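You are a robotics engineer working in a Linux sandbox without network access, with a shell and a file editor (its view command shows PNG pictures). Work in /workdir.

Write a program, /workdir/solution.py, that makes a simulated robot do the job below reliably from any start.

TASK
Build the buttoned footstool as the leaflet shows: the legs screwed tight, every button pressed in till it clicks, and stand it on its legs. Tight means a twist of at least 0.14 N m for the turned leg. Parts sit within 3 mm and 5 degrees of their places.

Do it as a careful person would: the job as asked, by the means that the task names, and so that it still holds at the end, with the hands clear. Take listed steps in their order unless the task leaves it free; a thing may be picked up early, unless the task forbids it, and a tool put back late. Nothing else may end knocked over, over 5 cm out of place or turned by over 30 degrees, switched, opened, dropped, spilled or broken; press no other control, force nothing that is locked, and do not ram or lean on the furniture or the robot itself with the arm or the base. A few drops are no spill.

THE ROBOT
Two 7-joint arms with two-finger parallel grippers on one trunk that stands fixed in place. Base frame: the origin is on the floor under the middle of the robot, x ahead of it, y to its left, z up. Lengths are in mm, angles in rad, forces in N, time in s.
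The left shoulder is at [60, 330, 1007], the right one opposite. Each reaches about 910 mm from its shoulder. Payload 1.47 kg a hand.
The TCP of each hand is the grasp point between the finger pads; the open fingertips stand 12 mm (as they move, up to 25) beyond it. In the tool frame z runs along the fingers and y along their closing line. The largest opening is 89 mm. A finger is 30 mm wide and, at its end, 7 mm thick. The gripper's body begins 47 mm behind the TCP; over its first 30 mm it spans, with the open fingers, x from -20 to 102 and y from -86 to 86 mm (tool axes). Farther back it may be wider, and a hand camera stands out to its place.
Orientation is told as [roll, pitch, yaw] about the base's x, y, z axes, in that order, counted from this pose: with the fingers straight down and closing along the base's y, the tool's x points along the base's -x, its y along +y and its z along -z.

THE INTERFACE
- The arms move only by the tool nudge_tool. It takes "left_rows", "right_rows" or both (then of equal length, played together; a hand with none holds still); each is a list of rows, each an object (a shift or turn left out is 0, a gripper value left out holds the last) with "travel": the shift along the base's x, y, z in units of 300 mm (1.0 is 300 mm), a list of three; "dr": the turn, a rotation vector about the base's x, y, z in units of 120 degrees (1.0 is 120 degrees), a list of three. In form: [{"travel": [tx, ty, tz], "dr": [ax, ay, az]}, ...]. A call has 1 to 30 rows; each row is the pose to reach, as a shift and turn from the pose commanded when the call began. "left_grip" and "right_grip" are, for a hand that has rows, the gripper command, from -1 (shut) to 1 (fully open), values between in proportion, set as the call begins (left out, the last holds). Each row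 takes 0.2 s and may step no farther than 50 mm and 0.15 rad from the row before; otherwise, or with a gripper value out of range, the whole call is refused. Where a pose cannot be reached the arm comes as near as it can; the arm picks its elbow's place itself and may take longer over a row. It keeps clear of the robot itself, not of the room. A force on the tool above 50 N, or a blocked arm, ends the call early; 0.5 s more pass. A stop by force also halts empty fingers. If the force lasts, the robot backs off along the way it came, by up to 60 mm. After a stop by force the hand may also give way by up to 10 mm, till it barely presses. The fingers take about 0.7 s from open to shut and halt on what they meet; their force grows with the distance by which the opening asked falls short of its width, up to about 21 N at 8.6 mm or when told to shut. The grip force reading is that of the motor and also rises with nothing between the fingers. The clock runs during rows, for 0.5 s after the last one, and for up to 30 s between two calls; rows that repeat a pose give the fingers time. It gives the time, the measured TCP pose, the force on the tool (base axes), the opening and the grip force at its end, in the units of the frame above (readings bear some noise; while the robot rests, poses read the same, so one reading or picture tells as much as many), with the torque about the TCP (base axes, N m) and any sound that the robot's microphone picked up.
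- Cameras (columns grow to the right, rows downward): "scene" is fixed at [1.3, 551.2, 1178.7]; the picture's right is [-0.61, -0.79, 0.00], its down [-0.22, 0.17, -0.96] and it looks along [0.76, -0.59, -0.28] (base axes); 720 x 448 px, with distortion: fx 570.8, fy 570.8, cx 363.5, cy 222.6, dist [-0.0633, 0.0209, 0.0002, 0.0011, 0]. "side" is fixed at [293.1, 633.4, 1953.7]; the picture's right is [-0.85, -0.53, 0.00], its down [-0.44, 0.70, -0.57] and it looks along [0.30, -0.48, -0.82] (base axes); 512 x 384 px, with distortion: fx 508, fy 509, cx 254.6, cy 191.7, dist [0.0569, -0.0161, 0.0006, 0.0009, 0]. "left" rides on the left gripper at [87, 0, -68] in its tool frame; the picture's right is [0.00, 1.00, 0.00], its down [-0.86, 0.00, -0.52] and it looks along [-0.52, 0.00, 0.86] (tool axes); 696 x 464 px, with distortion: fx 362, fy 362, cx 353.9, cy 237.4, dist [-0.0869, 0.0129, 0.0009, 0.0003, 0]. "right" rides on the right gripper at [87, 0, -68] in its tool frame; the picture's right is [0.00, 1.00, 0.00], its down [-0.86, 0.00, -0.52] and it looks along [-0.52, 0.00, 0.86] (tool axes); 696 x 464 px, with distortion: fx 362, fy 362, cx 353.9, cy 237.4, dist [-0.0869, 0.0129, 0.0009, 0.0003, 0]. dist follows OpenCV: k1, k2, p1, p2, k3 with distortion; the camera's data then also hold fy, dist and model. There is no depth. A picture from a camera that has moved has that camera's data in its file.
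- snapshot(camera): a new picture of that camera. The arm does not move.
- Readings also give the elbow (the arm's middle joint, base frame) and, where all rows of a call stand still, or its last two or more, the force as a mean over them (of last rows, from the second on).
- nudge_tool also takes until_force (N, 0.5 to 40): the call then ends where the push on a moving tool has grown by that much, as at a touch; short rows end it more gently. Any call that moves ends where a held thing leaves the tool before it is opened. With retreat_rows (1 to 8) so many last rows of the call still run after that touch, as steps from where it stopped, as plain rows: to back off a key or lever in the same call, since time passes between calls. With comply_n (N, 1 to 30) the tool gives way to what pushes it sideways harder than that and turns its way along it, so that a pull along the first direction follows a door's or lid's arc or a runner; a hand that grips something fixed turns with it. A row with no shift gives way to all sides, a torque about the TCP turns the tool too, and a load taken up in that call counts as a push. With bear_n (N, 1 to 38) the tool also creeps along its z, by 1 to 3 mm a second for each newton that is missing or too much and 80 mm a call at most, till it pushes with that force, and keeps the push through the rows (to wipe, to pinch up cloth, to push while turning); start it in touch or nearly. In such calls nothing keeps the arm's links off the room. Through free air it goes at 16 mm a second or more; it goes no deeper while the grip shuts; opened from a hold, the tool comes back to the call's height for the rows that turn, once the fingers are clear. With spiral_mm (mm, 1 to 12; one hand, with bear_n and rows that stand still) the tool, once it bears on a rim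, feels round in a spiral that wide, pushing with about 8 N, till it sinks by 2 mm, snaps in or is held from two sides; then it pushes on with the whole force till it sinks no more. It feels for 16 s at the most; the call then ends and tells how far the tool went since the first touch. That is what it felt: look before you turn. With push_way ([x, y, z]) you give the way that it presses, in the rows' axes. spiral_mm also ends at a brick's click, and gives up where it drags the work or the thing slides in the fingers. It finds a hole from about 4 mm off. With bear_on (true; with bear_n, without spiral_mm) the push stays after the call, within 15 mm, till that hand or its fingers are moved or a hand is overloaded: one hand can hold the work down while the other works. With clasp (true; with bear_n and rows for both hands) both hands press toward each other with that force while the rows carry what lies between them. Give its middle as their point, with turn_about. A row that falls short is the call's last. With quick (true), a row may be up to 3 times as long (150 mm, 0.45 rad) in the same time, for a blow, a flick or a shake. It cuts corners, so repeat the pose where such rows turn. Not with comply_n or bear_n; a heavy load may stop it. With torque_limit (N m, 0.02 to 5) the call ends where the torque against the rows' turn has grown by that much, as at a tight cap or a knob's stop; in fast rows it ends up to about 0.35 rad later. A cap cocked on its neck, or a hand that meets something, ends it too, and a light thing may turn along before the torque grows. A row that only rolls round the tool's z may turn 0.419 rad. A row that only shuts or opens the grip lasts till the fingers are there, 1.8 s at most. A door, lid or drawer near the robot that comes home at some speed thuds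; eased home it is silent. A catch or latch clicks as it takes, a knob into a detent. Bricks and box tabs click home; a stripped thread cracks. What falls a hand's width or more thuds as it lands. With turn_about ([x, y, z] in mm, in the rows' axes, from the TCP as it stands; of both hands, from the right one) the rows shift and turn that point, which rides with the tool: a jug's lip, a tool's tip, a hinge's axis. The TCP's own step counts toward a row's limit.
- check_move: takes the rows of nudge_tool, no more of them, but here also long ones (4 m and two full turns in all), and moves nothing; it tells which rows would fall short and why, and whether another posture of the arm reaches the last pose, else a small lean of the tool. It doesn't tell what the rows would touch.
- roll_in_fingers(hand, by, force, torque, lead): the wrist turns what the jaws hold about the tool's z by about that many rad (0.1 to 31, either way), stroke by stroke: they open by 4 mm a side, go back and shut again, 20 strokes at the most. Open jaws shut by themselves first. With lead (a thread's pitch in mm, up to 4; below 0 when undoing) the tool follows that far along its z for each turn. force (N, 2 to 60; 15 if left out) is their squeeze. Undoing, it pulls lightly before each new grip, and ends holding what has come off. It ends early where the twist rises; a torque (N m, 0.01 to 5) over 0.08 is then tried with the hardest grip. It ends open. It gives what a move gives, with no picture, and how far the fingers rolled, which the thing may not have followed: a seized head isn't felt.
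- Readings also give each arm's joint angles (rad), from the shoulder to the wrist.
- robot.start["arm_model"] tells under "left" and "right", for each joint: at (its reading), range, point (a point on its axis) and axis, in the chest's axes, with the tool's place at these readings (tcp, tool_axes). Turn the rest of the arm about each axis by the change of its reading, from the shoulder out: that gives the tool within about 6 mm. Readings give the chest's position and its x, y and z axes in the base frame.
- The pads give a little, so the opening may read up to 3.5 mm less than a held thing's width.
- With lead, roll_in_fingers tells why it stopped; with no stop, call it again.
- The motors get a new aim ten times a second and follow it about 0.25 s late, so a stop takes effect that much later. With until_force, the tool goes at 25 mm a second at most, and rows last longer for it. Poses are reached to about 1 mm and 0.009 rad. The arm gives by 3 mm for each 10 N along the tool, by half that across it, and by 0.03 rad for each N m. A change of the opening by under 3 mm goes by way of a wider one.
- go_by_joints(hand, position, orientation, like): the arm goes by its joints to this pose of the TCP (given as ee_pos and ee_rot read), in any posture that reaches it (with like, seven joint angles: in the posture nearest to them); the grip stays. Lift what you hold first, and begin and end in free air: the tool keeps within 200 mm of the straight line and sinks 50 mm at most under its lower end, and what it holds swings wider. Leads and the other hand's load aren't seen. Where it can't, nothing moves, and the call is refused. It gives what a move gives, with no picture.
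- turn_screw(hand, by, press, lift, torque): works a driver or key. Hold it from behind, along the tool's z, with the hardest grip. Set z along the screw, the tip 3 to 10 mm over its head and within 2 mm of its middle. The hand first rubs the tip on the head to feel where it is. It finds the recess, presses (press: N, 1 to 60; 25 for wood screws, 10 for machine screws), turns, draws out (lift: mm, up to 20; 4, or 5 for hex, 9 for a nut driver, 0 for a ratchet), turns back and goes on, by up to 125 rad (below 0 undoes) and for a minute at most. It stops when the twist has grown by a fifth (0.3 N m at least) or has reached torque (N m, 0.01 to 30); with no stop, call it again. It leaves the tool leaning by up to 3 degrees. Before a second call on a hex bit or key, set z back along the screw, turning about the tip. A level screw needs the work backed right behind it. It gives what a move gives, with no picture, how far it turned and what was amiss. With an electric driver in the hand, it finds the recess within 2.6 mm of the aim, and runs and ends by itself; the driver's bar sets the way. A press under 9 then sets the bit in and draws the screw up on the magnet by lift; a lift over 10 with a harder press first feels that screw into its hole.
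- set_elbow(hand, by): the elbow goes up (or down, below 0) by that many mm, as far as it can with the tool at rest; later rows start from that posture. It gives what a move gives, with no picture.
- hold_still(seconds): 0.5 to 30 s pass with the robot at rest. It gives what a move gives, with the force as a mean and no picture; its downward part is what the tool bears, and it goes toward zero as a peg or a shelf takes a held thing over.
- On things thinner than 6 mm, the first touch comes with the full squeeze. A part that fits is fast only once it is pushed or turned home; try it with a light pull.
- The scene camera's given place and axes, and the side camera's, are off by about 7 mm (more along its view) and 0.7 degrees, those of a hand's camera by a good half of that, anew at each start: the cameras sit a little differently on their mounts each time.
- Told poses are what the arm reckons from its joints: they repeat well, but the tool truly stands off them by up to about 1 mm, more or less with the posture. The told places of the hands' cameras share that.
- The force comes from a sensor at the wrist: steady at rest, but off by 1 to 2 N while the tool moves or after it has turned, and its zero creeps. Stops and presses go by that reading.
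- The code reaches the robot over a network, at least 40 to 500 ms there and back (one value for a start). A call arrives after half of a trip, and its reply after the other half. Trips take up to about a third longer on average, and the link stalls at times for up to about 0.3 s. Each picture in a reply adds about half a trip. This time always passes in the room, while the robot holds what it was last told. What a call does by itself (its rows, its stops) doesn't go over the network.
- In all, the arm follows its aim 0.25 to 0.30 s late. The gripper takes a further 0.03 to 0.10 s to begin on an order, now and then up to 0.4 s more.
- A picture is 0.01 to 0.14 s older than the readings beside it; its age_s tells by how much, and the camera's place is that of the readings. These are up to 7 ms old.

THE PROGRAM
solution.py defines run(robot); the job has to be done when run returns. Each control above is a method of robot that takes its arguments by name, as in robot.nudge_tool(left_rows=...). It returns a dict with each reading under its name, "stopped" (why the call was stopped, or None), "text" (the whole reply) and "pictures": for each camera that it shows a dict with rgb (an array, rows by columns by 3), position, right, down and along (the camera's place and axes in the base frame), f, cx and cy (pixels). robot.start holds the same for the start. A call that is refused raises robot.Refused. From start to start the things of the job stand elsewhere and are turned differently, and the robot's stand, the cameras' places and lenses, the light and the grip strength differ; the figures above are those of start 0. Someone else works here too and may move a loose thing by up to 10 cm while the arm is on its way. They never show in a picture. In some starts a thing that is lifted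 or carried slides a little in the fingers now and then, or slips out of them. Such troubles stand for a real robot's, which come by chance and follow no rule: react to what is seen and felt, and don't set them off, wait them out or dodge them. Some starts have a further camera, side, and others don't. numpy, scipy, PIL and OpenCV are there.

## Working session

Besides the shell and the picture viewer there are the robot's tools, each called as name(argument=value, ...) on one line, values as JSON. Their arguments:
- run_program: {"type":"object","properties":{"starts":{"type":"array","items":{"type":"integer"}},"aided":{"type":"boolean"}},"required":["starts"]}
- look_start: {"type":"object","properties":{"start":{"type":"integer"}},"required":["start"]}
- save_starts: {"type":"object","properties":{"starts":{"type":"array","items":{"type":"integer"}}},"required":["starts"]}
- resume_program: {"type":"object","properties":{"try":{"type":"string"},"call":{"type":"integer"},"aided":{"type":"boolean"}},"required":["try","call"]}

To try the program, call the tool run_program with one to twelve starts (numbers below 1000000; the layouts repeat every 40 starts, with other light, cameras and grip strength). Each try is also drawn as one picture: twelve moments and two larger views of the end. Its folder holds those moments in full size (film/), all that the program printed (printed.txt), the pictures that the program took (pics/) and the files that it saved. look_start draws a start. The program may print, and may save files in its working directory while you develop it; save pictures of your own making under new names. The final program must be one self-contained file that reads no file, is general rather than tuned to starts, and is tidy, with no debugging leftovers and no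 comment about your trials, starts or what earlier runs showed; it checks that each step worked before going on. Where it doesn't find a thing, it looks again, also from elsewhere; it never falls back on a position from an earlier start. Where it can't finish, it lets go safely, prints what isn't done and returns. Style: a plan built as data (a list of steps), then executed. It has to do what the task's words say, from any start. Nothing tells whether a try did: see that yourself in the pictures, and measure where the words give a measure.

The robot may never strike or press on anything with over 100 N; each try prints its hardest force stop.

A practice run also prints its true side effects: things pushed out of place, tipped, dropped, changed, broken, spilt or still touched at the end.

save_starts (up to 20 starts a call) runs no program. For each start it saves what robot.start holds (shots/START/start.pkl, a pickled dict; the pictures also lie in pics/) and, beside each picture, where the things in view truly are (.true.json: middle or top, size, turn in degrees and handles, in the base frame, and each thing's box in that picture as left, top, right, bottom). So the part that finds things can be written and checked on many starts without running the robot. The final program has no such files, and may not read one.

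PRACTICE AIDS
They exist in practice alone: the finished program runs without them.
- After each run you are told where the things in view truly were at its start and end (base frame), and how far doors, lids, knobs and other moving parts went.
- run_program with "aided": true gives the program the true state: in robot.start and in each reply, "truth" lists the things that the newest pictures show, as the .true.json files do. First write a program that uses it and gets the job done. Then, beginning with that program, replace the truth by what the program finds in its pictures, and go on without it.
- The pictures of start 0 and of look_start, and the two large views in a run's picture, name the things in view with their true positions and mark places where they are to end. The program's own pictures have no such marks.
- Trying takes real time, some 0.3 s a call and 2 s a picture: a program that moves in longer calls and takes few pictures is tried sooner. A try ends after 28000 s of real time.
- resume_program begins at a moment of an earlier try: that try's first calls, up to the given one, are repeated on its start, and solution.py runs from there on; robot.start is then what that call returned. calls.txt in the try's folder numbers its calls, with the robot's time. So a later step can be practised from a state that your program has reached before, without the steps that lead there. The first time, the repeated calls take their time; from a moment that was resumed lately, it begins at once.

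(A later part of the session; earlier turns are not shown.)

```bash
cd /workdir && cat src/e_job.py
```

```text
# ---------------------------------------------------------------- the job

TIGHT = 0.25
PITCH = 1.25
TUCK = {LEFT: 0.0, RIGHT: -0.6}
REST = {LEFT: (470, 380, 1020), RIGHT: (470, -270, 1020)}
OTHER = {LEFT: RIGHT, RIGHT: LEFT}


def search_pattern(spacing, rings):
    """Level offsets in growing rings about a spot."""
    yield np.zeros(3)
    for ring in range(1, rings + 1):
        for angle in np.linspace(0, 360, 6 * ring, endpoint=False):
            yield turn(Z, angle) @ X * spacing * ring


def sloped(toe, way, slope):
    """The pose of the pad when it slopes down toward its toe."""
    axes = turn(Z, way) @ turn(Y, slope)
    return Pose(toe - axes @ TOE, axes)


def under(heel, way, slope, width, overlap):
    """The tool's pose when its sloping lower finger reaches some way under the pad's heel."""
    axes = tool_axes(90 - slope, way, 270)
    return Pose(heel - axes @ [0, -width / 2, tip_length(width) - overlap], axes)


class Job:
    """What is known of the parts, and the steps that put them together."""

    def __init__(self, robot):
        self.rig = Rig(robot)
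        self.frame = None
        self.pad = None
        self.board = None
        self.room = None
        self.legs = []
        self.buttons = []
        self.filled = []

    # ---- looking

    def park(self, hand):
        rest = Pose(REST[hand], tool_axes(0, 0, SIDE[hand] * 150))
        if np.linalg.norm(self.rig.aim[hand].at - rest.at) > 5:
            self.rig.travel(hand, rest)

    def survey(self):
        """Finds the parts, the free room between them, and how the hand cameras sit."""
        rig = self.rig
        self.park(LEFT)
        sightings = []
        for hand in (RIGHT, LEFT):
            side = SIDE[hand]
            for x, y, z, lean, way, spin in ((600, 90, 970, 0, 0, 20), (660, 0, 960, 12, -30, 120),
                                             (650, 30, 960, 25, -15, 195), (680, 210, 990, 25, 0, 180),
                                             (700, 160, 960, 15, -20, 290)):
                rig.travel(hand, Pose([x, side * y, z], tool_axes(lean, side * way, side * spin)))
                sightings.append((hand, rig.look(hand)))
            self.park(hand)
        result = calibrate(sightings)
        if result is None:
            raise Trouble("the frame was not found")
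        self.frame, rig.mounts = result
        for hand, view in sightings:
            view.remount(rig.mounts[hand])
        views = [view for _, view in sightings]
        self.legs, self.buttons = find_legs(views, self.frame), find_buttons(views, self.frame)
        self.pad = find_pad(views)
        if len(self.legs) < len(SOCKETS) or len(self.buttons) < len(HOLES) or self.pad is None:
            raise Trouble("not all parts were found")
        self.buttons.sort(key=lambda button: button[1])
        self.board = Pose(at_height(np.mean(self.buttons, axis=0), self.frame.at[2] - THICKNESS),
                          turn(Z, heading(self.buttons[-1] - self.buttons[0]) - 90))
        self.room = (24, self.board.local(self.legs)[:, 1].max() + 33, self.board.local(self.pad.at)[1] - 89)

    def settled(self, pose, corners, lift):
        """The nearest pose that keeps the corners in the free room, the lowest of them just above the board."""
        near, right, left = self.room
        low, high = self.board.local(pose.world(corners)).min(0), self.board.local(pose.world(corners)).max(0)
        return pose + self.board.axes @ [max(near - low[0], 0), max(right - low[1], 0) + min(left - high[1], 0),
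                                         lift - low[2]]

    def viewpoints(self, hand, point):
        """Pictures of a place, each from somewhere else."""
        way = self.rig.bearing(hand, point)
        for lean, swing, distance in ((30, 0, 175), (35, 20, 230), (30, -20, 200)):
            axes = tool_axes(lean, way + SIDE[hand] * swing)
            stand = Pose(point - axes @ [-35, 0, distance], axes)
            if self.rig.arms[hand].posture(stand) is not None:
                self.rig.travel(hand, stand)
                yield self.rig.look(hand)

    def track_frame(self, view):
        """Updates the upturned frame's pose from a picture; tells whether it shows there."""
        pose = fit_marks(view, self.frame, UNDER_MARKS, search=6)
        if pose is None:
            pattern = find_pattern(view, green=False)
            if pattern is not None:
                guess = Pose(at_height(pattern.at, self.frame.at[2]), same_way(pattern, self.frame).axes)
                pose = fit_marks(view, guess, UNDER_MARKS, search=6)
        if pose:
            log('frame', pose.at, 'moved', pose.at - self.frame.at, np.degrees(self.frame.turn_to(pose)))
        self.frame = pose or self.frame
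        return pose is not None

    def find_frame(self, hand):
        if not any(self.track_frame(view) for view in self.viewpoints(hand, self.frame.at)):
            raise Trouble("the frame was not found")

    # ---- legs

    def socket_for(self, hand):
        free = [index for index in range(4) if index not in self.filled]
        return min(free, key=lambda index: flat_distance(self.frame.world(SOCKETS[index]), self.rig.arms[hand].shoulder))

    def pick_leg(self):
        """Draws the next leg from the rack; gives its pose in the hand."""
        rig = self.rig
        self.legs.sort(key=lambda leg: self.board.local(leg) @ [-0.3, -1, 0])
        base = self.legs[0]
        axes = tool_axes(15, rig.bearing(RIGHT, base))
        rig.travel(RIGHT, Pose(base + 165 * Z, axes).back(6))
        rig.move(RIGHT, Pose(base + 120 * Z, axes).back(6), 50, rest=1)
        leg, share = LEG.fit([rig.look(RIGHT)], Pose(base), np.diag([3, 3, 0.3]))
        if share < 0.5:
            raise Trouble("the leg is not where it was")
        rig.move(RIGHT, Pose(leg.at + 75 * Z, axes).back(6), step=20)
        rig.grip(RIGHT, SHUT)
        if abs(rig.width(RIGHT) - KNOB) > 4:
            raise Trouble("the fingers missed the leg")
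        tool = rig.pose(RIGHT)
        rig.shift(RIGHT, 18 * Z, step=6)
        rig.shift(RIGHT, 45 * Z, step=20)
        self.legs.pop(0)
        return tool.inverse() @ leg

    def set_leg(self, hand):
        """Stands a leg in the free socket nearest to a hand."""
        rig = self.rig
        self.park(LEFT)
        held = self.pick_leg()
        index = self.socket_for(hand)
        socket = self.frame.world(SOCKETS[index])
        axes = tool_axes(15, rig.bearing(RIGHT, socket))
        rig.move(RIGHT, Pose(socket + (STUD + 30) * Z - axes @ held.at, axes), step=25, rest=1)
        view, tool = rig.look(RIGHT), rig.pose(RIGHT)
        if not self.track_frame(view):
            raise Trouble("the frame is not where it was")
        socket = self.frame.world(SOCKETS[index])
        leg, share = LEG.fit([view], tool @ held, 3 * np.eye(3), [0.05 * tool.axes[:, 1]], pivot=75 * Z)
        tip = tool.local(leg.world(-STUD * Z))
        log('in hand', tip - held.world(-STUD * Z), leg.axes[:, 2], share)
        for offset in search_pattern(1.2, 2):
            rig.move(RIGHT, Pose(socket + offset + 4 * Z - axes @ tip, axes), step=15)
            rig.shift(RIGHT, -13 * Z, step=3, until_force=3)
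            depth = socket[2] - rig.pose(RIGHT).world(tip)[2]
            log('peck', offset, rig.pose(RIGHT).world(tip) - socket)
            if depth > 5.5:
                break
            rig.shift(RIGHT, (depth + 4) * Z)
        else:
            raise Trouble("the stud did not find its socket")
        rig.grip(RIGHT, 46)
        rig.shift(RIGHT, 50 * Z, step=25)
        self.filled.append(index)

    def screw_leg(self, hand):
        """Spins the last leg down with long, light strokes, then tightens it."""
        rig = self.rig
        self.park(OTHER[hand])
        socket = self.frame.world(SOCKETS[self.filled[-1]])
        way = rig.bearing(hand, socket)
        rig.travel(hand, Pose(socket + 135 * Z, tool_axes(8, way)))
        view = rig.look(hand)
        self.track_frame(view)
        leg, share = LEG.fit([view], self.frame @ Pose(SOCKETS[self.filled[-1]] + 5 * Z),
                             np.diag([0.5, 0.5, 1]), [0.03 * X, 0.03 * Y])
        log('standing', self.frame.local(leg.at), leg.axes[:, 2], share)
        if share < 0.5:
            raise Trouble("the leg does not stand in its socket")
        middle = Pose(at_height(leg.at, socket[2] + 84), tool_axes(0, way))
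        rig.move(hand, middle, 42, step=20)
        spare = np.degrees(rig.reply[hand + "_joint angles"][6])
        stroke = [middle.swung(middle.at, Z, angle + spare) for angle in np.linspace(160, -160, 15)]
        rig.follow({hand: [middle.swung(middle.at, Z, angle) for angle in np.linspace(0, 160 + spare, 10)[1:]]})
        for count in range(4):
            if count:
                rig.follow({hand: stroke[-2::-1]})
            rig.grip(hand, KNOB - 4, rest=1)
            rig.follow({hand: stroke[1:]})
            rig.grip(hand, 38, rest=0)
        rig.follow({hand: stroke[-2:4:-1]})
        reply = rig.call("roll_in_fingers", hand=hand, by=12, force=15, torque=TIGHT, lead=PITCH)
        rig.aim[hand] = rig.pose(hand)
        rig.shift(hand, 0 * Z, 50)
        rig.move(hand, Pose(socket + 135 * Z, turn(turn(Z, way) @ Y, -8) @ rig.aim[hand].axes), step=25)
        if "torque asked" not in (reply["stopped"] or ""):
            raise Trouble("the leg did not come tight")
        rig.travel(hand, Pose(socket + 140 * Z, tool_axes(8, way)))
        view = rig.look(hand)
        self.track_frame(view)
        leg, share = LEG.fit([view], self.frame @ Pose(SOCKETS[self.filled[-1]]), np.diag([0.5, 0.5, 5]))
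        log('seated', self.frame.local(leg.at), share)

    def turn_frame(self):
        """Slides the frame a quarter round by its left rail, so that other sockets come within reach."""
        rig = self.rig
        self.park(RIGHT)
        self.find_frame(LEFT)
        rails = [self.frame.world(way * (half - RAIL / 2))
                 for way, half in ((X, HALF_LENGTH), (-X, HALF_LENGTH), (Y, HALF_WIDTH), (-Y, HALF_WIDTH))]
        rail = max(rails, key=lambda point: point[1])
        pinch = self.frame.inverse() @ Pose(rail - 15 * Z, tool_axes(12, heading(rail - self.frame.at) - 90)).back(24)
        rig.travel(LEFT, self.frame @ pinch + [-30, 0, 130])
        rig.move(LEFT, self.frame @ pinch + 35 * Z, 34)
        rig.move(LEFT, self.frame @ pinch, step=15)
        rig.grip(LEFT, SHUT)
        if abs(rig.width(LEFT) - RAIL) > 4:
            raise Trouble("the fingers missed the rail")
        corners = np.vstack([FRAME_CORNERS, pinch.world([[x, y, 0] for x in (20, -20) for y in (34, -34)])])
        angle = 90 + wrap(heading(self.board.axes[:, 0]) - heading(self.frame.axes[:, 0]), 90)
        turned = self.frame.swung(self.frame.at, Z, angle)
        goal = self.settled(Pose([self.board.at[0], 5, 0], turned.axes), corners, 0)
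        path = [self.settled(self.frame.swung(self.frame.at, Z, share * angle) + share ** 3 * (goal.at - self.frame.at),
                             corners, 1.5) for share in np.linspace(0, 1, 30)]
        rig.follow({LEFT: [pose @ pinch for pose in path]})
        rig.move(LEFT, goal @ pinch)
        rig.grip(LEFT, 32)
        self.frame = goal
        rig.shift(LEFT, 30 * Z)
        rig.move(LEFT, Pose(rig.aim[LEFT].at + [-40, 15, 100], rig.aim[LEFT].axes))
        self.find_frame(LEFT)

    # ---- turning the stool over

    def tumble(self, grips, angle, place):
        """Both hands roll the stool toward the robot, close above the board."""
        middle = self.frame.world([0, 0, -THICKNESS / 2])
        slide = self.board.world([*place, 0]) - middle
        shares = np.linspace(0, 1, 29)
        path = [self.settled(self.frame.swung(middle, self.frame.axes[:, 0], -angle * share) + share * slide, STOOL_CORNERS, 4)
                for share in shares]
        path.append(self.settled(path[-1], STOOL_CORNERS, 0))
        self.rig.follow({hand: [pose @ grip for pose in path] for hand, grip in grips.items()})
        self.frame = path[-1]

    def tip_on_side(self):
        """Takes the two far legs and lays the stool on its long side."""
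        rig = self.rig
        self.park(LEFT)
        self.frame = same_way(self.frame, Pose(Z, turn(Z, 90)))
        grips = {hand: Pose(SOCKETS[0] * [side, -1, 0] + 76 * Z, tool_axes(50, -90 - side * 70, 0)).back(6)
                 for hand, side in SIDE.items()}
        for hand in (RIGHT, LEFT):
            rig.travel(hand, (self.frame @ grips[hand]).back(60) + 70 * Z, swivel=TUCK[hand])
        rig.move_both({hand: (self.frame @ grip).back(55) for hand, grip in grips.items()}, 55)
        rig.move_both({hand: self.frame @ grip for hand, grip in grips.items()}, step=15)
        rig.grip(SIDE, SHUT)
        if any(abs(rig.width(hand) - KNOB) > 5 for hand in SIDE):
            raise Trouble("the fingers missed a leg")
        self.tumble(grips, 90, (self.room[0] + 110, self.board.local(self.frame.at)[1]))

    def stand_up(self):
        """One hand after the other changes over to a short rail; then they set the stool on its legs."""
        rig = self.rig
        grips = {hand: Pose([side * (HALF_LENGTH - 3), 0, -THICKNESS / 2], turn(X, 90) @ tool_axes(45, 90 + side * 90, 0))
                 for hand, side in SIDE.items()}
        for hand, grip in grips.items():
            rig.grip(hand, 55)
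            rig.move(hand, rig.aim[hand].back(60), step=20)
            seen, share = STOOL.fit([rig.look(hand)], self.frame, np.diag([4, 4, 1]), 0.02 * np.eye(3), reach=8)
            log('side', seen.at, seen.at - self.frame.at, np.degrees(self.frame.turn_to(seen)), share)
            rig.shift(hand, 90 * Z, 62)
            rig.travel(hand, (self.frame @ grip).back(70) + [-50, 0, 90], swivel=TUCK[hand])
            rig.move(hand, (self.frame @ grip).back(60))
            rig.look(hand)
            rig.move(hand, self.frame @ grip, step=15)
            rig.grip(hand, SHUT)
            if abs(rig.width(hand) - THICKNESS) > 5:
                raise Trouble("the fingers missed the rail")
        self.tumble(grips, 90, (self.room[0] + 108, self.room[2] - 222))
        rig.grip(SIDE, 54)
        rig.move_both({hand: rig.aim[hand].back(46).dipped(16) + 3 * Z for hand in SIDE}, step=12)
        rig.move_both({hand: rig.aim[hand] + 120 * Z for hand in SIDE})

    # ---- the pad

    def seat(self):
        """Where the pad belongs in the upright stool, its toe to the right."""
        return same_way(self.frame @ Pose((RECESS - THICKNESS - PAD_THICKNESS) * Z, turn(X, 180)), Pose(Z, turn(Z, -90)))

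    def find_pad(self, hand):
        for view in self.viewpoints(hand, self.pad.at):
            pad = find_pad([view])
            pad = pad and fit_marks(view, Pose(at_height(pad.at, self.pad.at[2]), pad.axes), EYELETS, search=6)
            if pad:
                self.pad = same_way(pad, self.pad)
                log('pad', self.pad.at, heading(self.pad.axes[:, 0]))
                return
        raise Trouble("the pad was not found")

    def pick_pad(self):
        """Hooks a finger under the pad's near end, raises that end, takes a deeper hold and lifts."""
        rig = self.rig
        self.pad = same_way(Pose(at_height(self.pad.at, self.board.at[2] + RISER + PAD_THICKNESS), self.pad.axes), self.board)
        self.find_pad(LEFT)
        ahead, heel, toe = self.pad.axes[:, 0], self.pad.world(HEEL), self.pad.world(TOE)
        way = heading(ahead)
        start = under(heel - 10 * ahead, way, 52, 80, 9)
        rig.travel(LEFT, start + 90 * Z, swivel=-0.3)
        rig.move(LEFT, start + 6 * Z, 80, step=20, rest=1)
        if not rig.shift(LEFT, -12 * Z, step=1, until_force=2):
            raise Trouble("the finger did not meet the board")
        log('board touch', rig.pose(LEFT).at - start.at)
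        rig.move(LEFT, Pose(at_height(start.at, rig.pose(LEFT).at[2] + 0.8) + 12 * ahead, start.axes), step=2)
        heels = [sloped(toe + (2 + slope / 13) * ahead - RISER * Z, way, slope).world(HEEL) for slope in np.linspace(4, 52, 25)]
        rig.follow({LEFT: [under(heel, way, 52, 80, 9) for heel in heels]})
        rig.move(LEFT, under(heels[-1], way, 52, 80, 25), step=3)
        for width in (68, 56, 44):
            rig.move(LEFT, under(heels[-1], way, 52, width, 25), width)
        rig.move(LEFT, under(heels[-1], way, 52, PAD_THICKNESS, 25), SHUT, rest=2)
        rig.shift(LEFT, 150 * Z, step=10)
        if abs(rig.width(LEFT) - PAD_THICKNESS) > 5:
            raise Trouble("the fingers do not hold the pad")
        self.held = under(HEEL, 0, 0, PAD_THICKNESS, 24).inverse()

    def carry_pad(self):
        rig = self.rig
        seat = self.seat()
        stand = tool_axes(25, 60)
        rig.travel(RIGHT, Pose(seat.at - stand @ [-10, 0, 190], stand))
        self.frame = fit_marks(rig.look(RIGHT), self.frame, DECK_MARKS, search=8)
        log('stool', self.frame.at, heading(self.frame.axes[:, 0]))
        seat = self.seat()
        pad = rig.aim[LEFT] @ self.held
        ends = [[*pad.world(TOE), heading(pad.axes[:, 0]), 52], [*seat.world(TOE + [-10, 0, 45]), heading(seat.axes[:, 0]), 14]]
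        rig.follow({LEFT: [sloped(row[:3], *row[3:]) @ self.held.inverse() for row in np.linspace(*ends, 31)[1:]]})
        view = rig.look(RIGHT)
        guess = rig.pose(LEFT) @ self.held
        pad = fit_marks(view, guess, EYELETS, search=18, free=True)
        log('pad in hand', guess.local(pad.at), np.degrees(guess.turn_to(pad)))
        self.held = rig.pose(LEFT).inverse() @ pad

    def lay_pad(self):
        rig = self.rig
        seat = self.seat()
        way = heading(seat.axes[:, 0])
        grip = self.held.inverse()
        for aside in (0, 2, -2, 4, -4):
            rig.move(LEFT, sloped(seat.world(TOE + [-8, aside, RECESS + 6]), way, 14) @ grip, step=8)
            rig.shift(LEFT, -(RECESS + 6) * Z, step=2, until_force=3)
            view = rig.look(RIGHT)
            pad = fit_marks(view, rig.pose(LEFT) @ self.held, EYELETS, search=12, free=True)
            log('toe', seat.local(pad.world(TOE)) - TOE, np.degrees(seat.turn_to(pad)))
            if seat.local(pad.world(TOE))[2] - TOE[2] < RECESS / 2:
                break
        rig.move(LEFT, sloped(seat.world(TOE - 4 * X), way, 7.5) @ grip, step=3)
        rig.shift(LEFT, 9 * seat.axes[:, 0], step=0.8, until_force=2.5)
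        heel = (rig.pose(LEFT) @ self.held).world(HEEL)
        overlap = tip_length(PAD_THICKNESS) - self.held.world(HEEL)[2]
        log('overlap', overlap, seat.local(heel))
        for width in (46, 56, 66, 76):
            rig.move(LEFT, under(heel, way, 7.5, width, overlap), width)
        rig.follow({LEFT: [under(heel, way, slope, 76, overlap) for slope in np.linspace(7.5, 40, 9)]
                    + [under(heel - 5 * share * Z, way, 40 + 12 * share, 76, overlap - share * (overlap + 8))
                       for share in np.linspace(0, 1, 16)]})
        rig.move(LEFT, rig.aim[LEFT].back(40) + 30 * Z, step=15)

    def settle_pad(self):
        """Checks that the pad lies flat in the recess; where it doesn't, a fingertip rubs it home."""
        rig = self.rig
        self.park(LEFT)
        seat = self.seat()
        for _ in range(5):
            view = next(self.viewpoints(RIGHT, seat.at))
            pad = fit_marks(view, seat, EYELETS, search=12, free=True)
            log('laid', seat.local(pad.at), np.degrees(seat.turn_to(pad)))
            if pad.at[2] - seat.at[2] < RECESS / 4:
                self.pad = fit_marks(view, seat, EYELETS, search=12)
                return
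            end = max((HEEL, TOE), key=lambda end: np.linalg.norm(pad.world(end) - seat.world(end)))
            by = at_height(seat.world(end) - pad.world(end), 0)
            spot = pad.world(0.5 * end * X)
            rig.move(RIGHT, poke(spot + 8 * Z, tool_axes(24, rig.bearing(RIGHT, spot))), SHUT, step=25)
            rig.shift(RIGHT, -16 * Z, step=1.5, until_force=3)
            rig.shift(RIGHT, by + 2 * unit(by), step=0.7, bear_n=6, push_way=[0, 0, -1])
            rig.shift(RIGHT, 40 * Z)
        raise Trouble("the pad does not lie flat")

    # ---- buttons

    def pick_button(self, lean):
        """Draws the next button from the rack; gives its pose in the hand."""
        rig = self.rig
        top = self.buttons[-1]
        axes = tool_axes(lean, heading(self.board.axes[:, 0]), 0)
        rig.travel(RIGHT, Pose(top + [-15, 0, 175], axes))
        rig.move(RIGHT, Pose(top + 25 * Z, axes).back(18), 38, rest=1)
        head, share = HEAD.fit([rig.look(RIGHT)], Pose(top), np.diag([3, 3, 0.2]))
        log('head', head.at - top, share)
        if share < 0.5:
            raise Trouble("the button is not where it was")
        rig.move(RIGHT, Pose(head.at - 6.5 * Z, axes).back(18), step=10)
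        rig.grip(RIGHT, SHUT)
        held = rig.pose(RIGHT).inverse() @ head
        rig.follow({RIGHT: [rig.aim[RIGHT] + rise * Z for rise in (6, 14, 24, 36, 60, 100, 140, 180, 210)]})
        if abs(rig.width(RIGHT) - HEAD_WIDTH) > 4:
            raise Trouble("the fingers do not hold the button")
        self.buttons.pop()
        return held

    def aim_button(self, index, tip, axes):
        """Sights the stem's tip against plain cloth, then the eyelet below it; gives the tip's place in the hand."""
        rig = self.rig
        sight = axes @ (tip - CAMERA)
        rig.move(RIGHT, Pose(self.pad.world(-56 * Y) + sight * 80 / sight[2] - axes @ tip, axes), step=30, rest=1)
        view, tool = rig.look(RIGHT), rig.pose(RIGHT)
        log('tip', find_stem_tip(view, tool.world(tip)) - tool.world(tip))
        tip = tool.local(find_stem_tip(view, tool.world(tip)))
        eyelet = self.pad.world(HOLES[index])
        rig.move(RIGHT, Pose(eyelet + 16 * Z - axes @ tip, axes), step=25, rest=1)
        view = rig.look(RIGHT)
        pixel = view.disc(eyelet, self.pad.axes, 5.5, 8)
        if pixel is None:
            raise Trouble("the eyelet is not where it was")
        log('eyelet', view.on_plane(pixel[None], eyelet)[0] - eyelet)
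        self.pad = self.pad + (view.on_plane(pixel[None], eyelet)[0] - eyelet)
        return tip

    def set_button(self, index):
        """Threads the next button into an eyelet."""
        rig = self.rig
        eyelet = self.pad.world(HOLES[index])
        lean = np.interp(flat_distance(eyelet, rig.arms[RIGHT].shoulder), [710, 800], [17, 29])
        tip = self.pick_button(lean).world(-BUTTON_LENGTH * Z)
        axes = tool_axes(lean, rig.bearing(RIGHT, eyelet) - 18, 0)
        for offset in search_pattern(2, 1):
            tip = self.aim_button(index, tip, axes)
            eyelet = self.pad.world(HOLES[index])
            rig.move(RIGHT, Pose(eyelet + offset + 5 * Z - axes @ tip, axes), step=15)
            rig.shift(RIGHT, -16 * Z, step=2, until_force=5)
            depth = eyelet[2] - rig.pose(RIGHT).world(tip)[2]
            log('peck', offset, rig.pose(RIGHT).world(tip) - eyelet)
            if depth > 6:
                break
            rig.shift(RIGHT, (depth + 20) * Z)
        else:
            raise Trouble("the stem did not find its eyelet")
        rig.shift(RIGHT, (depth - 33) * Z, step=4, until_force=7)
        log('in', rig.pose(RIGHT).world(tip) - eyelet)
        rig.grip(RIGHT, 34, rest=1)
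        rig.shift(RIGHT, 30 * Z)

    def press_button(self, index):
        rig = self.rig
        top = self.pad.world(HOLES[index] + HEAD_HEIGHT * Z)
        axes = rig.aim[RIGHT].axes
        head, share = HEAD.fit([rig.look(RIGHT)], Pose(top + 2 * Z), np.diag([0.5, 0.5, 3]))
        log('loose', head.at - top, share, rig.clicks)
        rig.move(RIGHT, poke(top + 10 * Z, axes), SHUT, rest=1)
        rig.shift(RIGHT, -20 * Z, step=1.5, until_force=10)
        log('pressed', rig.pose(RIGHT).at - poke(top, axes).at, rig.clicks)
        rig.shift(RIGHT, 50 * Z, 38)
```

```bash
cd /workdir && cat src/f_plan.py dev/mk.py dev/env.py dev/stats.py; ls dev runs | head -120
```

```text
PLAN = [
    ("find the parts", Job.survey, ()),
    ("set the first leg in", Job.set_leg, (RIGHT,)),
    ("screw the first leg tight", Job.screw_leg, (RIGHT,)),
    ("slide the frame a quarter round", Job.turn_frame, ()),
    ("set the second leg in", Job.set_leg, (RIGHT,)),
    ("screw the second leg tight", Job.screw_leg, (RIGHT,)),
    ("slide the frame a quarter round again", Job.turn_frame, ()),
    ("set the third leg in", Job.set_leg, (LEFT,)),
    ("screw the third leg tight", Job.screw_leg, (LEFT,)),
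    ("set the fourth leg in", Job.set_leg, (RIGHT,)),
    ("screw the fourth leg tight", Job.screw_leg, (RIGHT,)),
    ("lay the stool on its side", Job.tip_on_side, ()),
    ("stand the stool on its legs", Job.stand_up, ()),
    ("park", Job.park, (RIGHT,)),
    ("pick the pad up", Job.pick_pad, ()),
    ("carry the pad over the stool", Job.carry_pad, ()),
    ("lay the pad in", Job.lay_pad, ()),
    ("see that the pad lies flat", Job.settle_pad, ()),
    *[(f"{name} button {index}", step, (index,)) for index in (2, 0, 1, 5, 3, 6, 4)
      for name, step in (("set", Job.set_button), ("press", Job.press_button))],
    ("take the hand away", Job.park, (RIGHT,)),
]


def run(robot):
    job = Job(robot)
    for name, step, arguments in PLAN:
        try:
            step(job, *arguments)
        except Exception as trouble:
            print(name, repr(trouble)[:150])
            return
"""mk.py [--from RUN STEP] [--to STEP] [--extra FILE] [--final]"""
import sys,glob,pickle
a=sys.argv[1:]
s=''.join(open(f).read() for f in sorted(glob.glob('/workdir/src/*.py')))
if '--final' not in a:
    st,first,base,last=b'',0,0,None
    if '--from' in a:
        run,first=a[a.index('--from')+1],int(a[a.index('--from')+2])
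        st=open(f'{run}/state_{first}.pkl','rb').read(); base=pickle.loads(st)['call']; print('resume',run,'call',base)
    if '--to' in a: last=int(a[a.index('--to')+1])
    if '--extra' in a: s+='\n\n'+open(a[a.index('--extra')+1]).read()
    s+=f'\n_STATE={st!r}\n_FIRST={first}\n_LAST={last}\n_BASE={base}\n'+open('/workdir/dev/hook.py').read()
compile(s,'s','exec'); open('/workdir/solution.py','w').write(s)
import glob,pickle,time,sys
for _f in sorted(glob.glob('/workdir/src/*.py')): exec(compile(open(_f).read(),_f,'exec'))
np.set_printoptions(precision=2,suppress=True,linewidth=200)
log=print
def loadv(f,mount=None):
    d=pickle.load(open(f,'rb')); cam=d.get('cam') or ('left' if 'left' in f else 'right')
    v=View(d['pic'],mount if mount is not None else d.get('mounts',{}).get(cam)); v.truth=d['truth']; v.read=r=d['read']; v.cam=cam
    if cam in SIDE:
        v.tool=Pose(r[cam+'_ee_pos'],Rot.from_euler('xyz',r[cam+'_ee_rot']).as_matrix()@DOWN); v.hide_fingers(v.tool,r[cam+'_width'])
    return v
_s=pickle.load(open('/workdir/shots/0/start.pkl','rb'))
ARMS={h:Arm(_s['arm_model'][h],Pose(_s['chest position'])) for h in SIDE}
def track(hand,q,path):
    A=ARMS[hand]; out=[]
    for g in path:
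        for _ in range(12):
            t,j=A.forward(q); e=np.r_[g.at-t.at,200*t.turn_to(g)]
            if np.linalg.norm(e)<0.2: break
            J=np.array([ (lambda u: np.r_[u.at-t.at,200*t.turn_to(u)]/1e-4)(A.forward(q+1e-4*np.eye(7)[i])[0]) for i in range(7)]).T
            d=J.T@np.linalg.solve(J@J.T+25*np.eye(6),e); q=q+d*min(1,0.2/np.abs(d).max())
        out.append((q,j,np.linalg.norm(e)))
    return out
def crop(v,pts,zoom=4,pad=15,size=None,gain=1.0):
    pts=np.reshape(pts,(-1,2)); c=(pts.min(0)+pts.max(0))/2; r=size or int((pts.max(0)-pts.min(0)).max()/2+pad)
    M=np.array([[zoom,0,zoom*(r-c[0])],[0,zoom,zoom*(r-c[1])]],float)
    im=cv2.warpAffine(np.clip(v.rgb[...,::-1]*gain,0,255).astype(np.uint8),M,(2*r*zoom,2*r*zoom),flags=cv2.INTER_CUBIC)
    for p in pts: cv2.circle(im,tuple(np.round(M@np.r_[p,1]).astype(int)),1,(0,255,255),-1)
    return im
def _un(v):
    if isinstance(v, tuple) and len(v) == 3 and isinstance(v[0], str) and v[0] == 'POSE': return Pose(v[1], v[2])
    if isinstance(v, dict): return {k: _un(x) for k, x in v.items()}
    if isinstance(v, list): return [_un(x) for x in v]
    return v
def state(run,i): return _un(pickle.load(open(f'runs/{run}/state_{i}.pkl','rb')))
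def before(run,key):
    out=[]
    for l in open(f'runs/{run}/log.txt'):
        if ' snap ' in l and l[0].isdigit(): last=f'runs/{run}/v{int(l.split()[0]):03d}.pkl'
        if l.startswith('   # '+key): out.append(last)
    return out
def true(v,name): return [np.array(x['centre']) for x in v.truth if name in x['name']]
import sys,glob,re,numpy as np
np.set_printoptions(precision=1,suppress=True,linewidth=220)
run=sys.argv[1]
for key in sys.argv[2:]:
    print('==',key)
    for d in sorted(glob.glob(f'runs/{run}_start*'),key=lambda s:int(s.split('start')[1])):
        rows=[[float(x) for x in re.findall(r'-?\d+\.?\d*',l[len(key)+5:])] for l in open(d+'/log.txt') if l.startswith('   # '+key+' ')]
        if rows:
            r=np.array(rows); print(d.split('start')[1].rjust(3),len(r),*(['min',r.min(0),'max',r.max(0)] if len(r)>1 else [r[0]]))
dev:
ba.pkl
e1.py
e2.py
e3.py
e4.py
e5.py
env.py
geo.py
hook.py
kin.py
lib0.py
mk.py
mont.py
shape.py
sol_017.py
src_017
stats.py
t1.py
t2.py
t3.py
t4.py
t5.py
t6.py
t7.py
t8.py
t9.py
vis.py
x1.py
x2.py

runs:
002_start1
003_start0
004_start0
005_start0
006_start0
007_start0
007_start1
007_start10
007_start12
007_start15
007_start2
007_start5
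007_start6
008_start0
008_start1
008_start12
008_start5
009_start0
009_start15
010_start15
011_start15
012_start15
013_start15
014_start15
015_start15
016_start15
017_start1
017_start10
017_start11
017_start12
017_start2
017_start3
017_start4
017_start5
017_start6
017_start7
017_start8
017_start9
```

```bash
cd /workdir && cat dev/hook.py; ls runs/017_start4 | head -30; grep -v '^[0-9]' runs/017_start4/log.txt | cut -c1-170 | head -150
```

```text
# ======== dev hook
import pickle as _pk, traceback as _tb, time as _tm
np.set_printoptions(precision=2, suppress=True, linewidth=200)
_N = [_BASE]; _TR = {}
def log(*a):
    with open('log.txt', 'a') as f: print('   #', *[round(float(x), 2) if isinstance(x, float) else x for x in a], file=f)
_call = Rig.call
def _logged(self, name, **kw):
    try: o = _call(self, name, **kw)
    except Trouble as e:
        log('REFUSED', e); raise
    _N[0] += 1
    with open('log.txt', 'a') as f:
        if name == 'snapshot':
            print(_N[0], 'snap', kw['camera'], file=f)
            _pk.dump({'pic': o['pictures'][kw['camera']], 'cam': kw['camera'], 'truth': o.get('truth'), 'mounts': self.mounts, 'read': {k: v for k, v in self.reply.items() if k != 'pictures'}}, open('v%03d.pkl' % _N[0], 'wb'))
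            for t in o.get('truth') or []:
                k = (t['name'], tuple(t['centre']), t['yaw'], t['tilt'])
                if k not in _TR and 'board' not in t['name'] and 'leaflet' not in t['name']:
                    _TR[k] = 1; print('      TRUE', *k, t['foot_top_z'], file=f)
        elif 'left_ee_pos' in o:
            hs = [h for h in SIDE if h + '_rows' in kw or kw.get('hand') == h] or list(SIDE)
            for h in hs:
                print(_N[0], name[:5], h[0].upper(), 't', o['t'], o[h + '_ee_pos'], 'F', o[h + '_force'], 'T', o[h + '_wrist_torque'], 'w', o[h + '_width'], 'g', o[h + '_grip_force'], 'q', np.round(o[h + '_joint angles'], 1).tolist(), 'ey', round(o[h + '_elbow'][1]), file=f)
            ex = [l for l in o['text'].split('\n') if not l.startswith(('left_', 'right_', 't:', 'chest', 'pictures', 'truth', 'left joints allow', 'right joints allow'))]
            if ex: print('      !', ' | '.join(ex).replace("the force on the tool changed by as much as was asked; the commanded pose now lies on the row's line, as far along as the tool got", 'touch')[:500], file=f)
        else: print(_N[0], name, o['text'][:300].replace('\n', ' | '), file=f)
    return o
Rig.call = _logged
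_init = Job.__init__
def _init2(self, robot):
    st = _pk.loads(_STATE) if _STATE else None
    if st:
        for k, v in st['start'].items(): robot.start[k] = v
    _init(self, robot)
    for t in robot.start.get('truth') or []: _TR[(t['name'], tuple(t['centre']), t['yaw'], t['tilt'])] = 1
    if st:
        self.__dict__.update(_un(st['job'])); self.rig.mounts = st['mounts']; self.rig.aim = _un(st['aim'])
Job.__init__ = _init2
def _en(v):
    if isinstance(v, Pose): return ('POSE', v.at.tolist(), v.axes.tolist())
    if isinstance(v, dict): return {k: _en(x) for k, x in v.items()}
    if isinstance(v, list): return [_en(x) for x in v]
    return v
def _un(v):
    if isinstance(v, tuple) and len(v) == 3 and isinstance(v[0], str) and v[0] == 'POSE': return Pose(v[1], v[2])
    if isinstance(v, dict): return {k: _un(x) for k, x in v.items()}
    if isinstance(v, list): return [_un(x) for x in v]
    return v
def _dump(job, i):
    _pk.dump({'call': _N[0], 'job': _en({k: v for k, v in job.__dict__.items() if k != 'rig'}), 'mounts': job.rig.mounts, 'aim': _en(job.rig.aim),
              'start': {k: job.rig.robot.start[k] for k in ('arm_model', 'chest position', 'chest axes')}}, open('state_%d.pkl' % i, 'wb'))
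def _wrap(i, name, step):
    def go(job, *a):
        log('=== STEP', i, name, 'call', _N[0], 't', job.rig.reply['t'], 'cpu %.0f' % _tm.process_time())
        try: r = step(job, *a)
        except Exception as e:
            log('TROUBLE', repr(e), _tb.format_exc() if not isinstance(e, Trouble) else [f.name for f in _tb.extract_tb(e.__traceback__)]); raise
        _dump(job, i + 1)
        return r
    return go
PLAN = [(s[0], _wrap(i, s[0], s[1]), *s[2:]) for i, s in enumerate(PLAN)][_FIRST:_LAST]
calls.txt
film
film.png
log.txt
pics
printed.txt
solution.py
state_1.pkl
state_10.pkl
state_11.pkl
state_12.pkl
state_13.pkl
state_14.pkl
state_15.pkl
state_16.pkl
state_17.pkl
state_18.pkl
state_19.pkl
state_2.pkl
state_20.pkl
state_21.pkl
state_22.pkl
state_23.pkl
state_24.pkl
state_25.pkl
state_26.pkl
state_27.pkl
state_28.pkl
state_29.pkl
state_3.pkl
   # === STEP 0 find the parts call 0 t 0.0 cpu 0
   # === STEP 1 set the first leg in call 23 t 45.1 cpu 5
      TRUE turned leg (672.0, -73.0, 891.0) -80.0 179 [839.0, 944.0]
   # frame [735.58  28.07 808.79] moved [ 0.27 -0.03  0.  ] [ 0.    0.   -0.03]
   # in hand [ 0.47  0.09 -0.71] [-0. -0.  1.] 0.93
   # peck [0. 0. 0.] [ 0.35  0.08 -8.93]
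   # === STEP 2 screw the first leg tight call 36 t 69.8 cpu 5
      TRUE footstool frame (735.0, 28.0, 789.0) -90.0 180 [769.0, 809.0]
      TRUE turned leg (672.0, -73.0, 852.0) -80.0 180 [799.0, 904.0]
   # frame [735.02  27.58 808.79] moved [-0.56 -0.49  0.  ] [0.   0.   0.05]
   # standing [101.83 -61.91   4.87] [-0.01 -0.01  1.  ] 0.97
      ! fingers rolled: 3.875 | strokes: 5 | stopped: the twist at the wrist rose to the torque asked for
      TRUE turned leg (672.0, -74.0, 847.0) -80.0 180 [794.0, 899.0]
   # frame [735.17  26.71 808.79] moved [ 0.16 -0.87  0.  ] [0.  0.  0.1]
   # seated [101.85 -61.98   0.68] 0.96
   # === STEP 3 slide the frame a quarter round call 61 t 156.5 cpu 6
   # frame [734.73  26.96 808.79] moved [-0.45  0.25  0.  ] [ 0.    0.   -0.12]
      TRUE footstool frame (763.0, 3.0, 789.0) -1.0 180 [769.0, 809.0]
      TRUE turned leg (864.0, -61.0, 847.0) 9.0 180 [794.0, 899.0]
   # frame [762.77   2.   808.79] moved [ 0.06 -2.63  0.  ] [ 0.    0.   -0.75]
   # === STEP 4 set the second leg in call 75 t 185.6 cpu 6
      TRUE turned leg (659.0, -58.0, 892.0) -80.0 179 [839.0, 945.0]
   # frame [762.93   1.89 808.79] moved [ 0.16 -0.11  0.  ] [0.  0.  0.1]
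   # in hand [ 0.05  0.49 -0.14] [-0.01  0.    1.  ] 0.87
   # peck [0. 0. 0.] [ 0.36 -0.09 -8.74]
   # === STEP 5 screw the second leg tight call 89 t 208.2 cpu 6
      TRUE turned leg (660.0, -58.0, 852.0) -80.0 180 [799.0, 904.0]
   # frame [763.22   1.89 808.79] moved [ 0.29 -0.    0.  ] [ 0.  0. -0.]
   # standing [-101.92  -61.81    4.63] [-0. -0.  1.] 0.92
      ! fingers rolled: 3.037 | strokes: 4 | stopped: the twist at the wrist rose to the torque asked for
      TRUE turned leg (660.0, -58.0, 847.0) -75.0 180 [794.0, 899.0]
   # frame [763.23   1.66 808.79] moved [ 0.01 -0.23  0.  ] [0.   0.   0.03]
   # seated [-101.95  -61.97    0.7 ] 0.96
   # === STEP 6 slide the frame a quarter round again call 114 t 288.1 cpu 6
   # frame [763.06   1.82 808.79] moved [-0.17  0.15  0.  ] [ 0.    0.   -0.16]
      TRUE footstool frame (723.0, 2.0, 789.0) 90.0 180 [769.0, 809.0]
      TRUE turned leg (785.0, -100.0, 847.0) 16.0 180 [794.0, 899.0]
      TRUE turned leg (786.0, 104.0, 847.0) 100.0 180 [794.0, 899.0]
   # frame [723.51   1.25 808.79] moved [ 0.79 -3.46  0.  ] [ 0.    0.   -0.21]
   # === STEP 7 set the third leg in call 128 t 319.6 cpu 6
      TRUE turned leg (662.0, 104.0, 891.0) -60.0 179 [839.0, 944.0]
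   # frame [724.32   0.98 808.79] moved [ 0.81 -0.27  0.  ] [0.  0.  0.1]
   # in hand [ 0.82  1.16 -0.36] [-0.   -0.01  1.  ] 0.95
   # peck [0. 0. 0.] [-0.77 -0.45 -9.29]
   # === STEP 8 screw the third leg tight call 142 t 344.0 cpu 7
      TRUE footstool frame (723.0, 1.0, 789.0) 90.0 180 [769.0, 809.0]
      TRUE turned leg (785.0, -101.0, 847.0) 16.0 180 [794.0, 899.0]
      TRUE turned leg (661.0, 104.0, 852.0) -61.0 180 [799.0, 904.0]
      TRUE turned leg (785.0, 103.0, 847.0) 100.0 180 [794.0, 899.0]
   # frame [722.7    0.68 808.79] moved [-1.62 -0.3   0.  ] [0.   0.   0.24]
   # standing [101.93  61.79   4.89] [-0.  0.  1.] 0.98
      ! fingers rolled: 2.653 | strokes: 3 | stopped: the twist at the wrist rose to the torque asked for
      TRUE turned leg (785.0, -102.0, 847.0) 16.0 180 [794.0, 899.0]
      TRUE turned leg (661.0, 103.0, 847.0) -60.0 180 [794.0, 899.0]
      TRUE turned leg (785.0, 102.0, 847.0) 100.0 180 [794.0, 899.0]
      TRUE covered button (574.0, 29.0, 794.0) -90.0 2 [768.0, 819.0]
   # frame [722.69  -0.34 808.79] moved [-0.02 -1.02  0.  ] [ 0.    0.   -0.09]
   # seated [101.98  61.83   1.23] 0.91
   # === STEP 9 set the fourth leg in call 168 t 418.5 cpu 7
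      TRUE turned leg (659.0, -101.0, 891.0) -76.0 179 [839.0, 944.0]
   # frame [722.96  -0.65 808.79] moved [ 0.27 -0.31  0.  ] [0.   0.   0.16]
   # in hand [0.41 0.19 0.13] [-0. -0.  1.] 0.9
      ! stopped in row 5 (right hand): touch
   # peck [0. 0. 0.] [ 0.19  0.23 -9.06]
   # === STEP 10 screw the fourth leg tight call 182 t 443.3 cpu 7
      TRUE footstool frame (722.0, 0.0, 789.0) 90.0 180 [769.0, 809.0]
      TRUE turned leg (660.0, -102.0, 852.0) -77.0 180 [799.0, 904.0]
      TRUE turned leg (784.0, -102.0, 847.0) 16.0 180 [794.0, 899.0]
      TRUE turned leg (660.0, 102.0, 847.0) -60.0 180 [794.0, 899.0]
      TRUE turned leg (784.0, 102.0, 847.0) 100.0 180 [794.0, 899.0]
   # frame [722.51  -1.45 808.79] moved [-0.45 -0.81  0.  ] [ 0.  0. -0.]
   # standing [-101.79   61.84    4.7 ] [-0. -0.  1.] 0.95
      ! fingers rolled: 3.054 | strokes: 3 | stopped: the twist at the wrist rose to the torque asked for
      TRUE footstool frame (723.0, -1.0, 789.0) 90.0 180 [769.0, 809.0]
      TRUE turned leg (661.0, -103.0, 847.0) -93.0 180 [794.0, 899.0]
      TRUE turned leg (785.0, -103.0, 847.0) 16.0 180 [794.0, 899.0]
      TRUE turned leg (661.0, 101.0, 847.0) -60.0 180 [794.0, 899.0]
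      TRUE turned leg (785.0, 101.0, 847.0) 100.0 180 [794.0, 899.0]
      TRUE covered button (574.0, 197.0, 794.0) -91.0 2 [768.0, 819.0]
      TRUE covered button (574.0, 141.0, 794.0) -91.0 2 [768.0, 819.0]
      TRUE covered button (574.0, 85.0, 794.0) -91.0 2 [768.0, 819.0]
      TRUE covered button (574.0, 29.0, 794.0) -91.0 2 [768.0, 819.0]
      TRUE covered button (573.0, -27.0, 794.0) -91.0 2 [768.0, 819.0]
      TRUE covered button (573.0, -139.0, 794.0) -91.0 2 [768.0, 819.0]
   # frame [723.04  -1.59 808.79] moved [ 0.53 -0.14  0.  ] [0.   0.   0.08]
   # seated [-101.94   61.91   -0.21] 0.93
   # === STEP 11 lay the stool on its side call 207 t 518.4 cpu 7
   # === STEP 12 stand the stool on its legs call 213 t 538.1 cpu 7
      TRUE footstool frame (708.0, -1.0, 869.0) 90.0 90 [769.0, 969.0]
      TRUE turned leg (650.0, -103.0, 807.0) -90.0 90 [788.0, 826.0]
      TRUE turned leg (651.0, -103.0, 931.0) 89.0 90 [909.0, 954.0]
      TRUE turned leg (650.0, 101.0, 807.0) -90.0 90 [783.0, 832.0]
      TRUE turned leg (651.0, 101.0, 931.0) 90.0 90 [910.0, 952.0]
   # side [687.96  -2.24 868.71] [-0.23 -0.62 -0.08] [-0.27  0.85  0.09] 0.94
      TRUE footstool frame (708.0, -2.0, 869.0) 90.0 90 [769.0, 969.0]
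      TRUE turned leg (651.0, -104.0, 807.0) -90.0 90 [788.0, 826.0]
      TRUE turned leg (651.0, -104.0, 931.0) 90.0 90 [909.0, 953.0]
      TRUE turned leg (650.0, 100.0, 807.0) -90.0 90 [782.0, 832.0]
      TRUE turned leg (650.0, 100.0, 931.0) 90.0 90 [910.0, 952.0]
   # side [689.86  -1.44 869.3 ] [1.67 0.18 0.51] [ 0.11 -0.   -0.23] 0.94
      TRUE covered button (573.0, -83.0, 794.0) -91.0 2 [768.0, 819.0]
   # === STEP 13 park call 235 t 582.1 cpu 8
   # === STEP 14 pick the pad up call 236 t 585.5 cpu 8
      TRUE footstool frame (706.0, -8.0, 879.0) 90.0 0 [859.0, 899.0]
      TRUE turned leg (768.0, -110.0, 821.0) -87.0 0 [769.0, 874.0]
      TRUE turned leg (644.0, -110.0, 821.0) 164.0 0 [769.0, 874.0]
      TRUE turned leg (768.0, 94.0, 821.0) -120.0 0 [769.0, 874.0]
      TRUE turned leg (644.0, 94.0, 821.0) 80.0 0 [769.0, 874.0]
   # pad [746.5  287.92 816.79] -0.19
      ! stopped in row 10 (left hand): touch
   # board touch [ 0.53 -0.25 -1.03]
   # === STEP 15 carry the pad over the stool call 249 t 618.2 cpu 8
      TRUE stool pad (815.0, 290.0, 1023.0) 0.0 51 [917.0, 1129.0]
      TRUE covered button (575.0, 197.0, 794.0) -91.0 3 [768.0, 820.0]
      TRUE covered button (575.0, 141.0, 794.0) -91.0 3 [768.0, 820.0]
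      TRUE covered button (574.0, 85.0, 794.0) -91.0 3 [768.0, 820.0]
      TRUE covered button (574.0, 29.0, 794.0) -91.0 3 [768.0, 820.0]
      TRUE covered button (574.0, -27.0, 794.0) -91.0 3 [768.0, 820.0]
      TRUE covered button (573.0, -83.0, 794.0) -91.0 3 [768.0, 820.0]
      TRUE covered button (573.0, -139.0, 794.0) -91.0 3 [768.0, 820.0]
   # stool [706.58  -9.25 858.79] 90.11
      TRUE stool pad (708.0, -10.0, 978.0) -89.0 13 [932.0, 1023.0]
   # pad in hand [ 3.6   2.43 -0.31] [-0.65  0.08  0.4 ]
   # === STEP 16 lay the pad in call 253 t 627.8 cpu 8
      TRUE stool pad (706.0, -8.0, 934.0) -90.0 14 [886.0, 981.0]
   # toe [-8.66  0.28  1.76] [13.9  -0.26  0.08]
      ! stopped in row 10 (left hand): touch
   # overlap 19.98 [-118.49   -0.69   -4.99]
   # === STEP 17 see that the pad lies flat call 264 t 652.6 cpu 8
      TRUE stool pad (706.0, -9.0, 903.0) -90.0 0 [885.0, 921.0]
   # laid [ 0.48 -0.12 -0.71] [-0.07  0.12  0.01]
   # === STEP 18 set button 2 call 267 t 657.1 cpu 8
   # head [2.36 0.08 0.03] 0.97
      TRUE covered button (547.0, -32.0, 1026.0) -77.0 3 [1000.0, 1051.0]
   # stem score 0.94
   # tip [-3.   1.4  0. ]
   # stem score 0.94
      TRUE covered button (707.0, 66.0, 961.0) -77.0 3 [936.0, 987.0]
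   # eyelet [-0.8   0.33  0.  ]
   # peck [0. 0. 0.] [ -0.27   0.01 -11.08]
   # in [ -0.11   0.03 -30.67]
   # === STEP 19 press button 2 call 282 t 685.9 cpu 8
      TRUE covered button (706.0, 68.0, 907.0) -74.0 0 [883.0, 932.0]
   # loose [-0.18  0.49  3.71] 1.0 0
      ! heard: snap | stopped in row 14 (right hand): touch
   # pressed [-0.2  -0.03  1.21] 1
   # === STEP 20 set button 0 call 286 t 693.0 cpu 8
      TRUE stool pad (706.0, -8.0, 903.0) -90.0 0 [885.0, 921.0]
      TRUE covered button (706.0, 68.0, 906.0) -74.0 0 [881.0, 931.0]
   # head [2.53 0.13 0.03] 0.99
```

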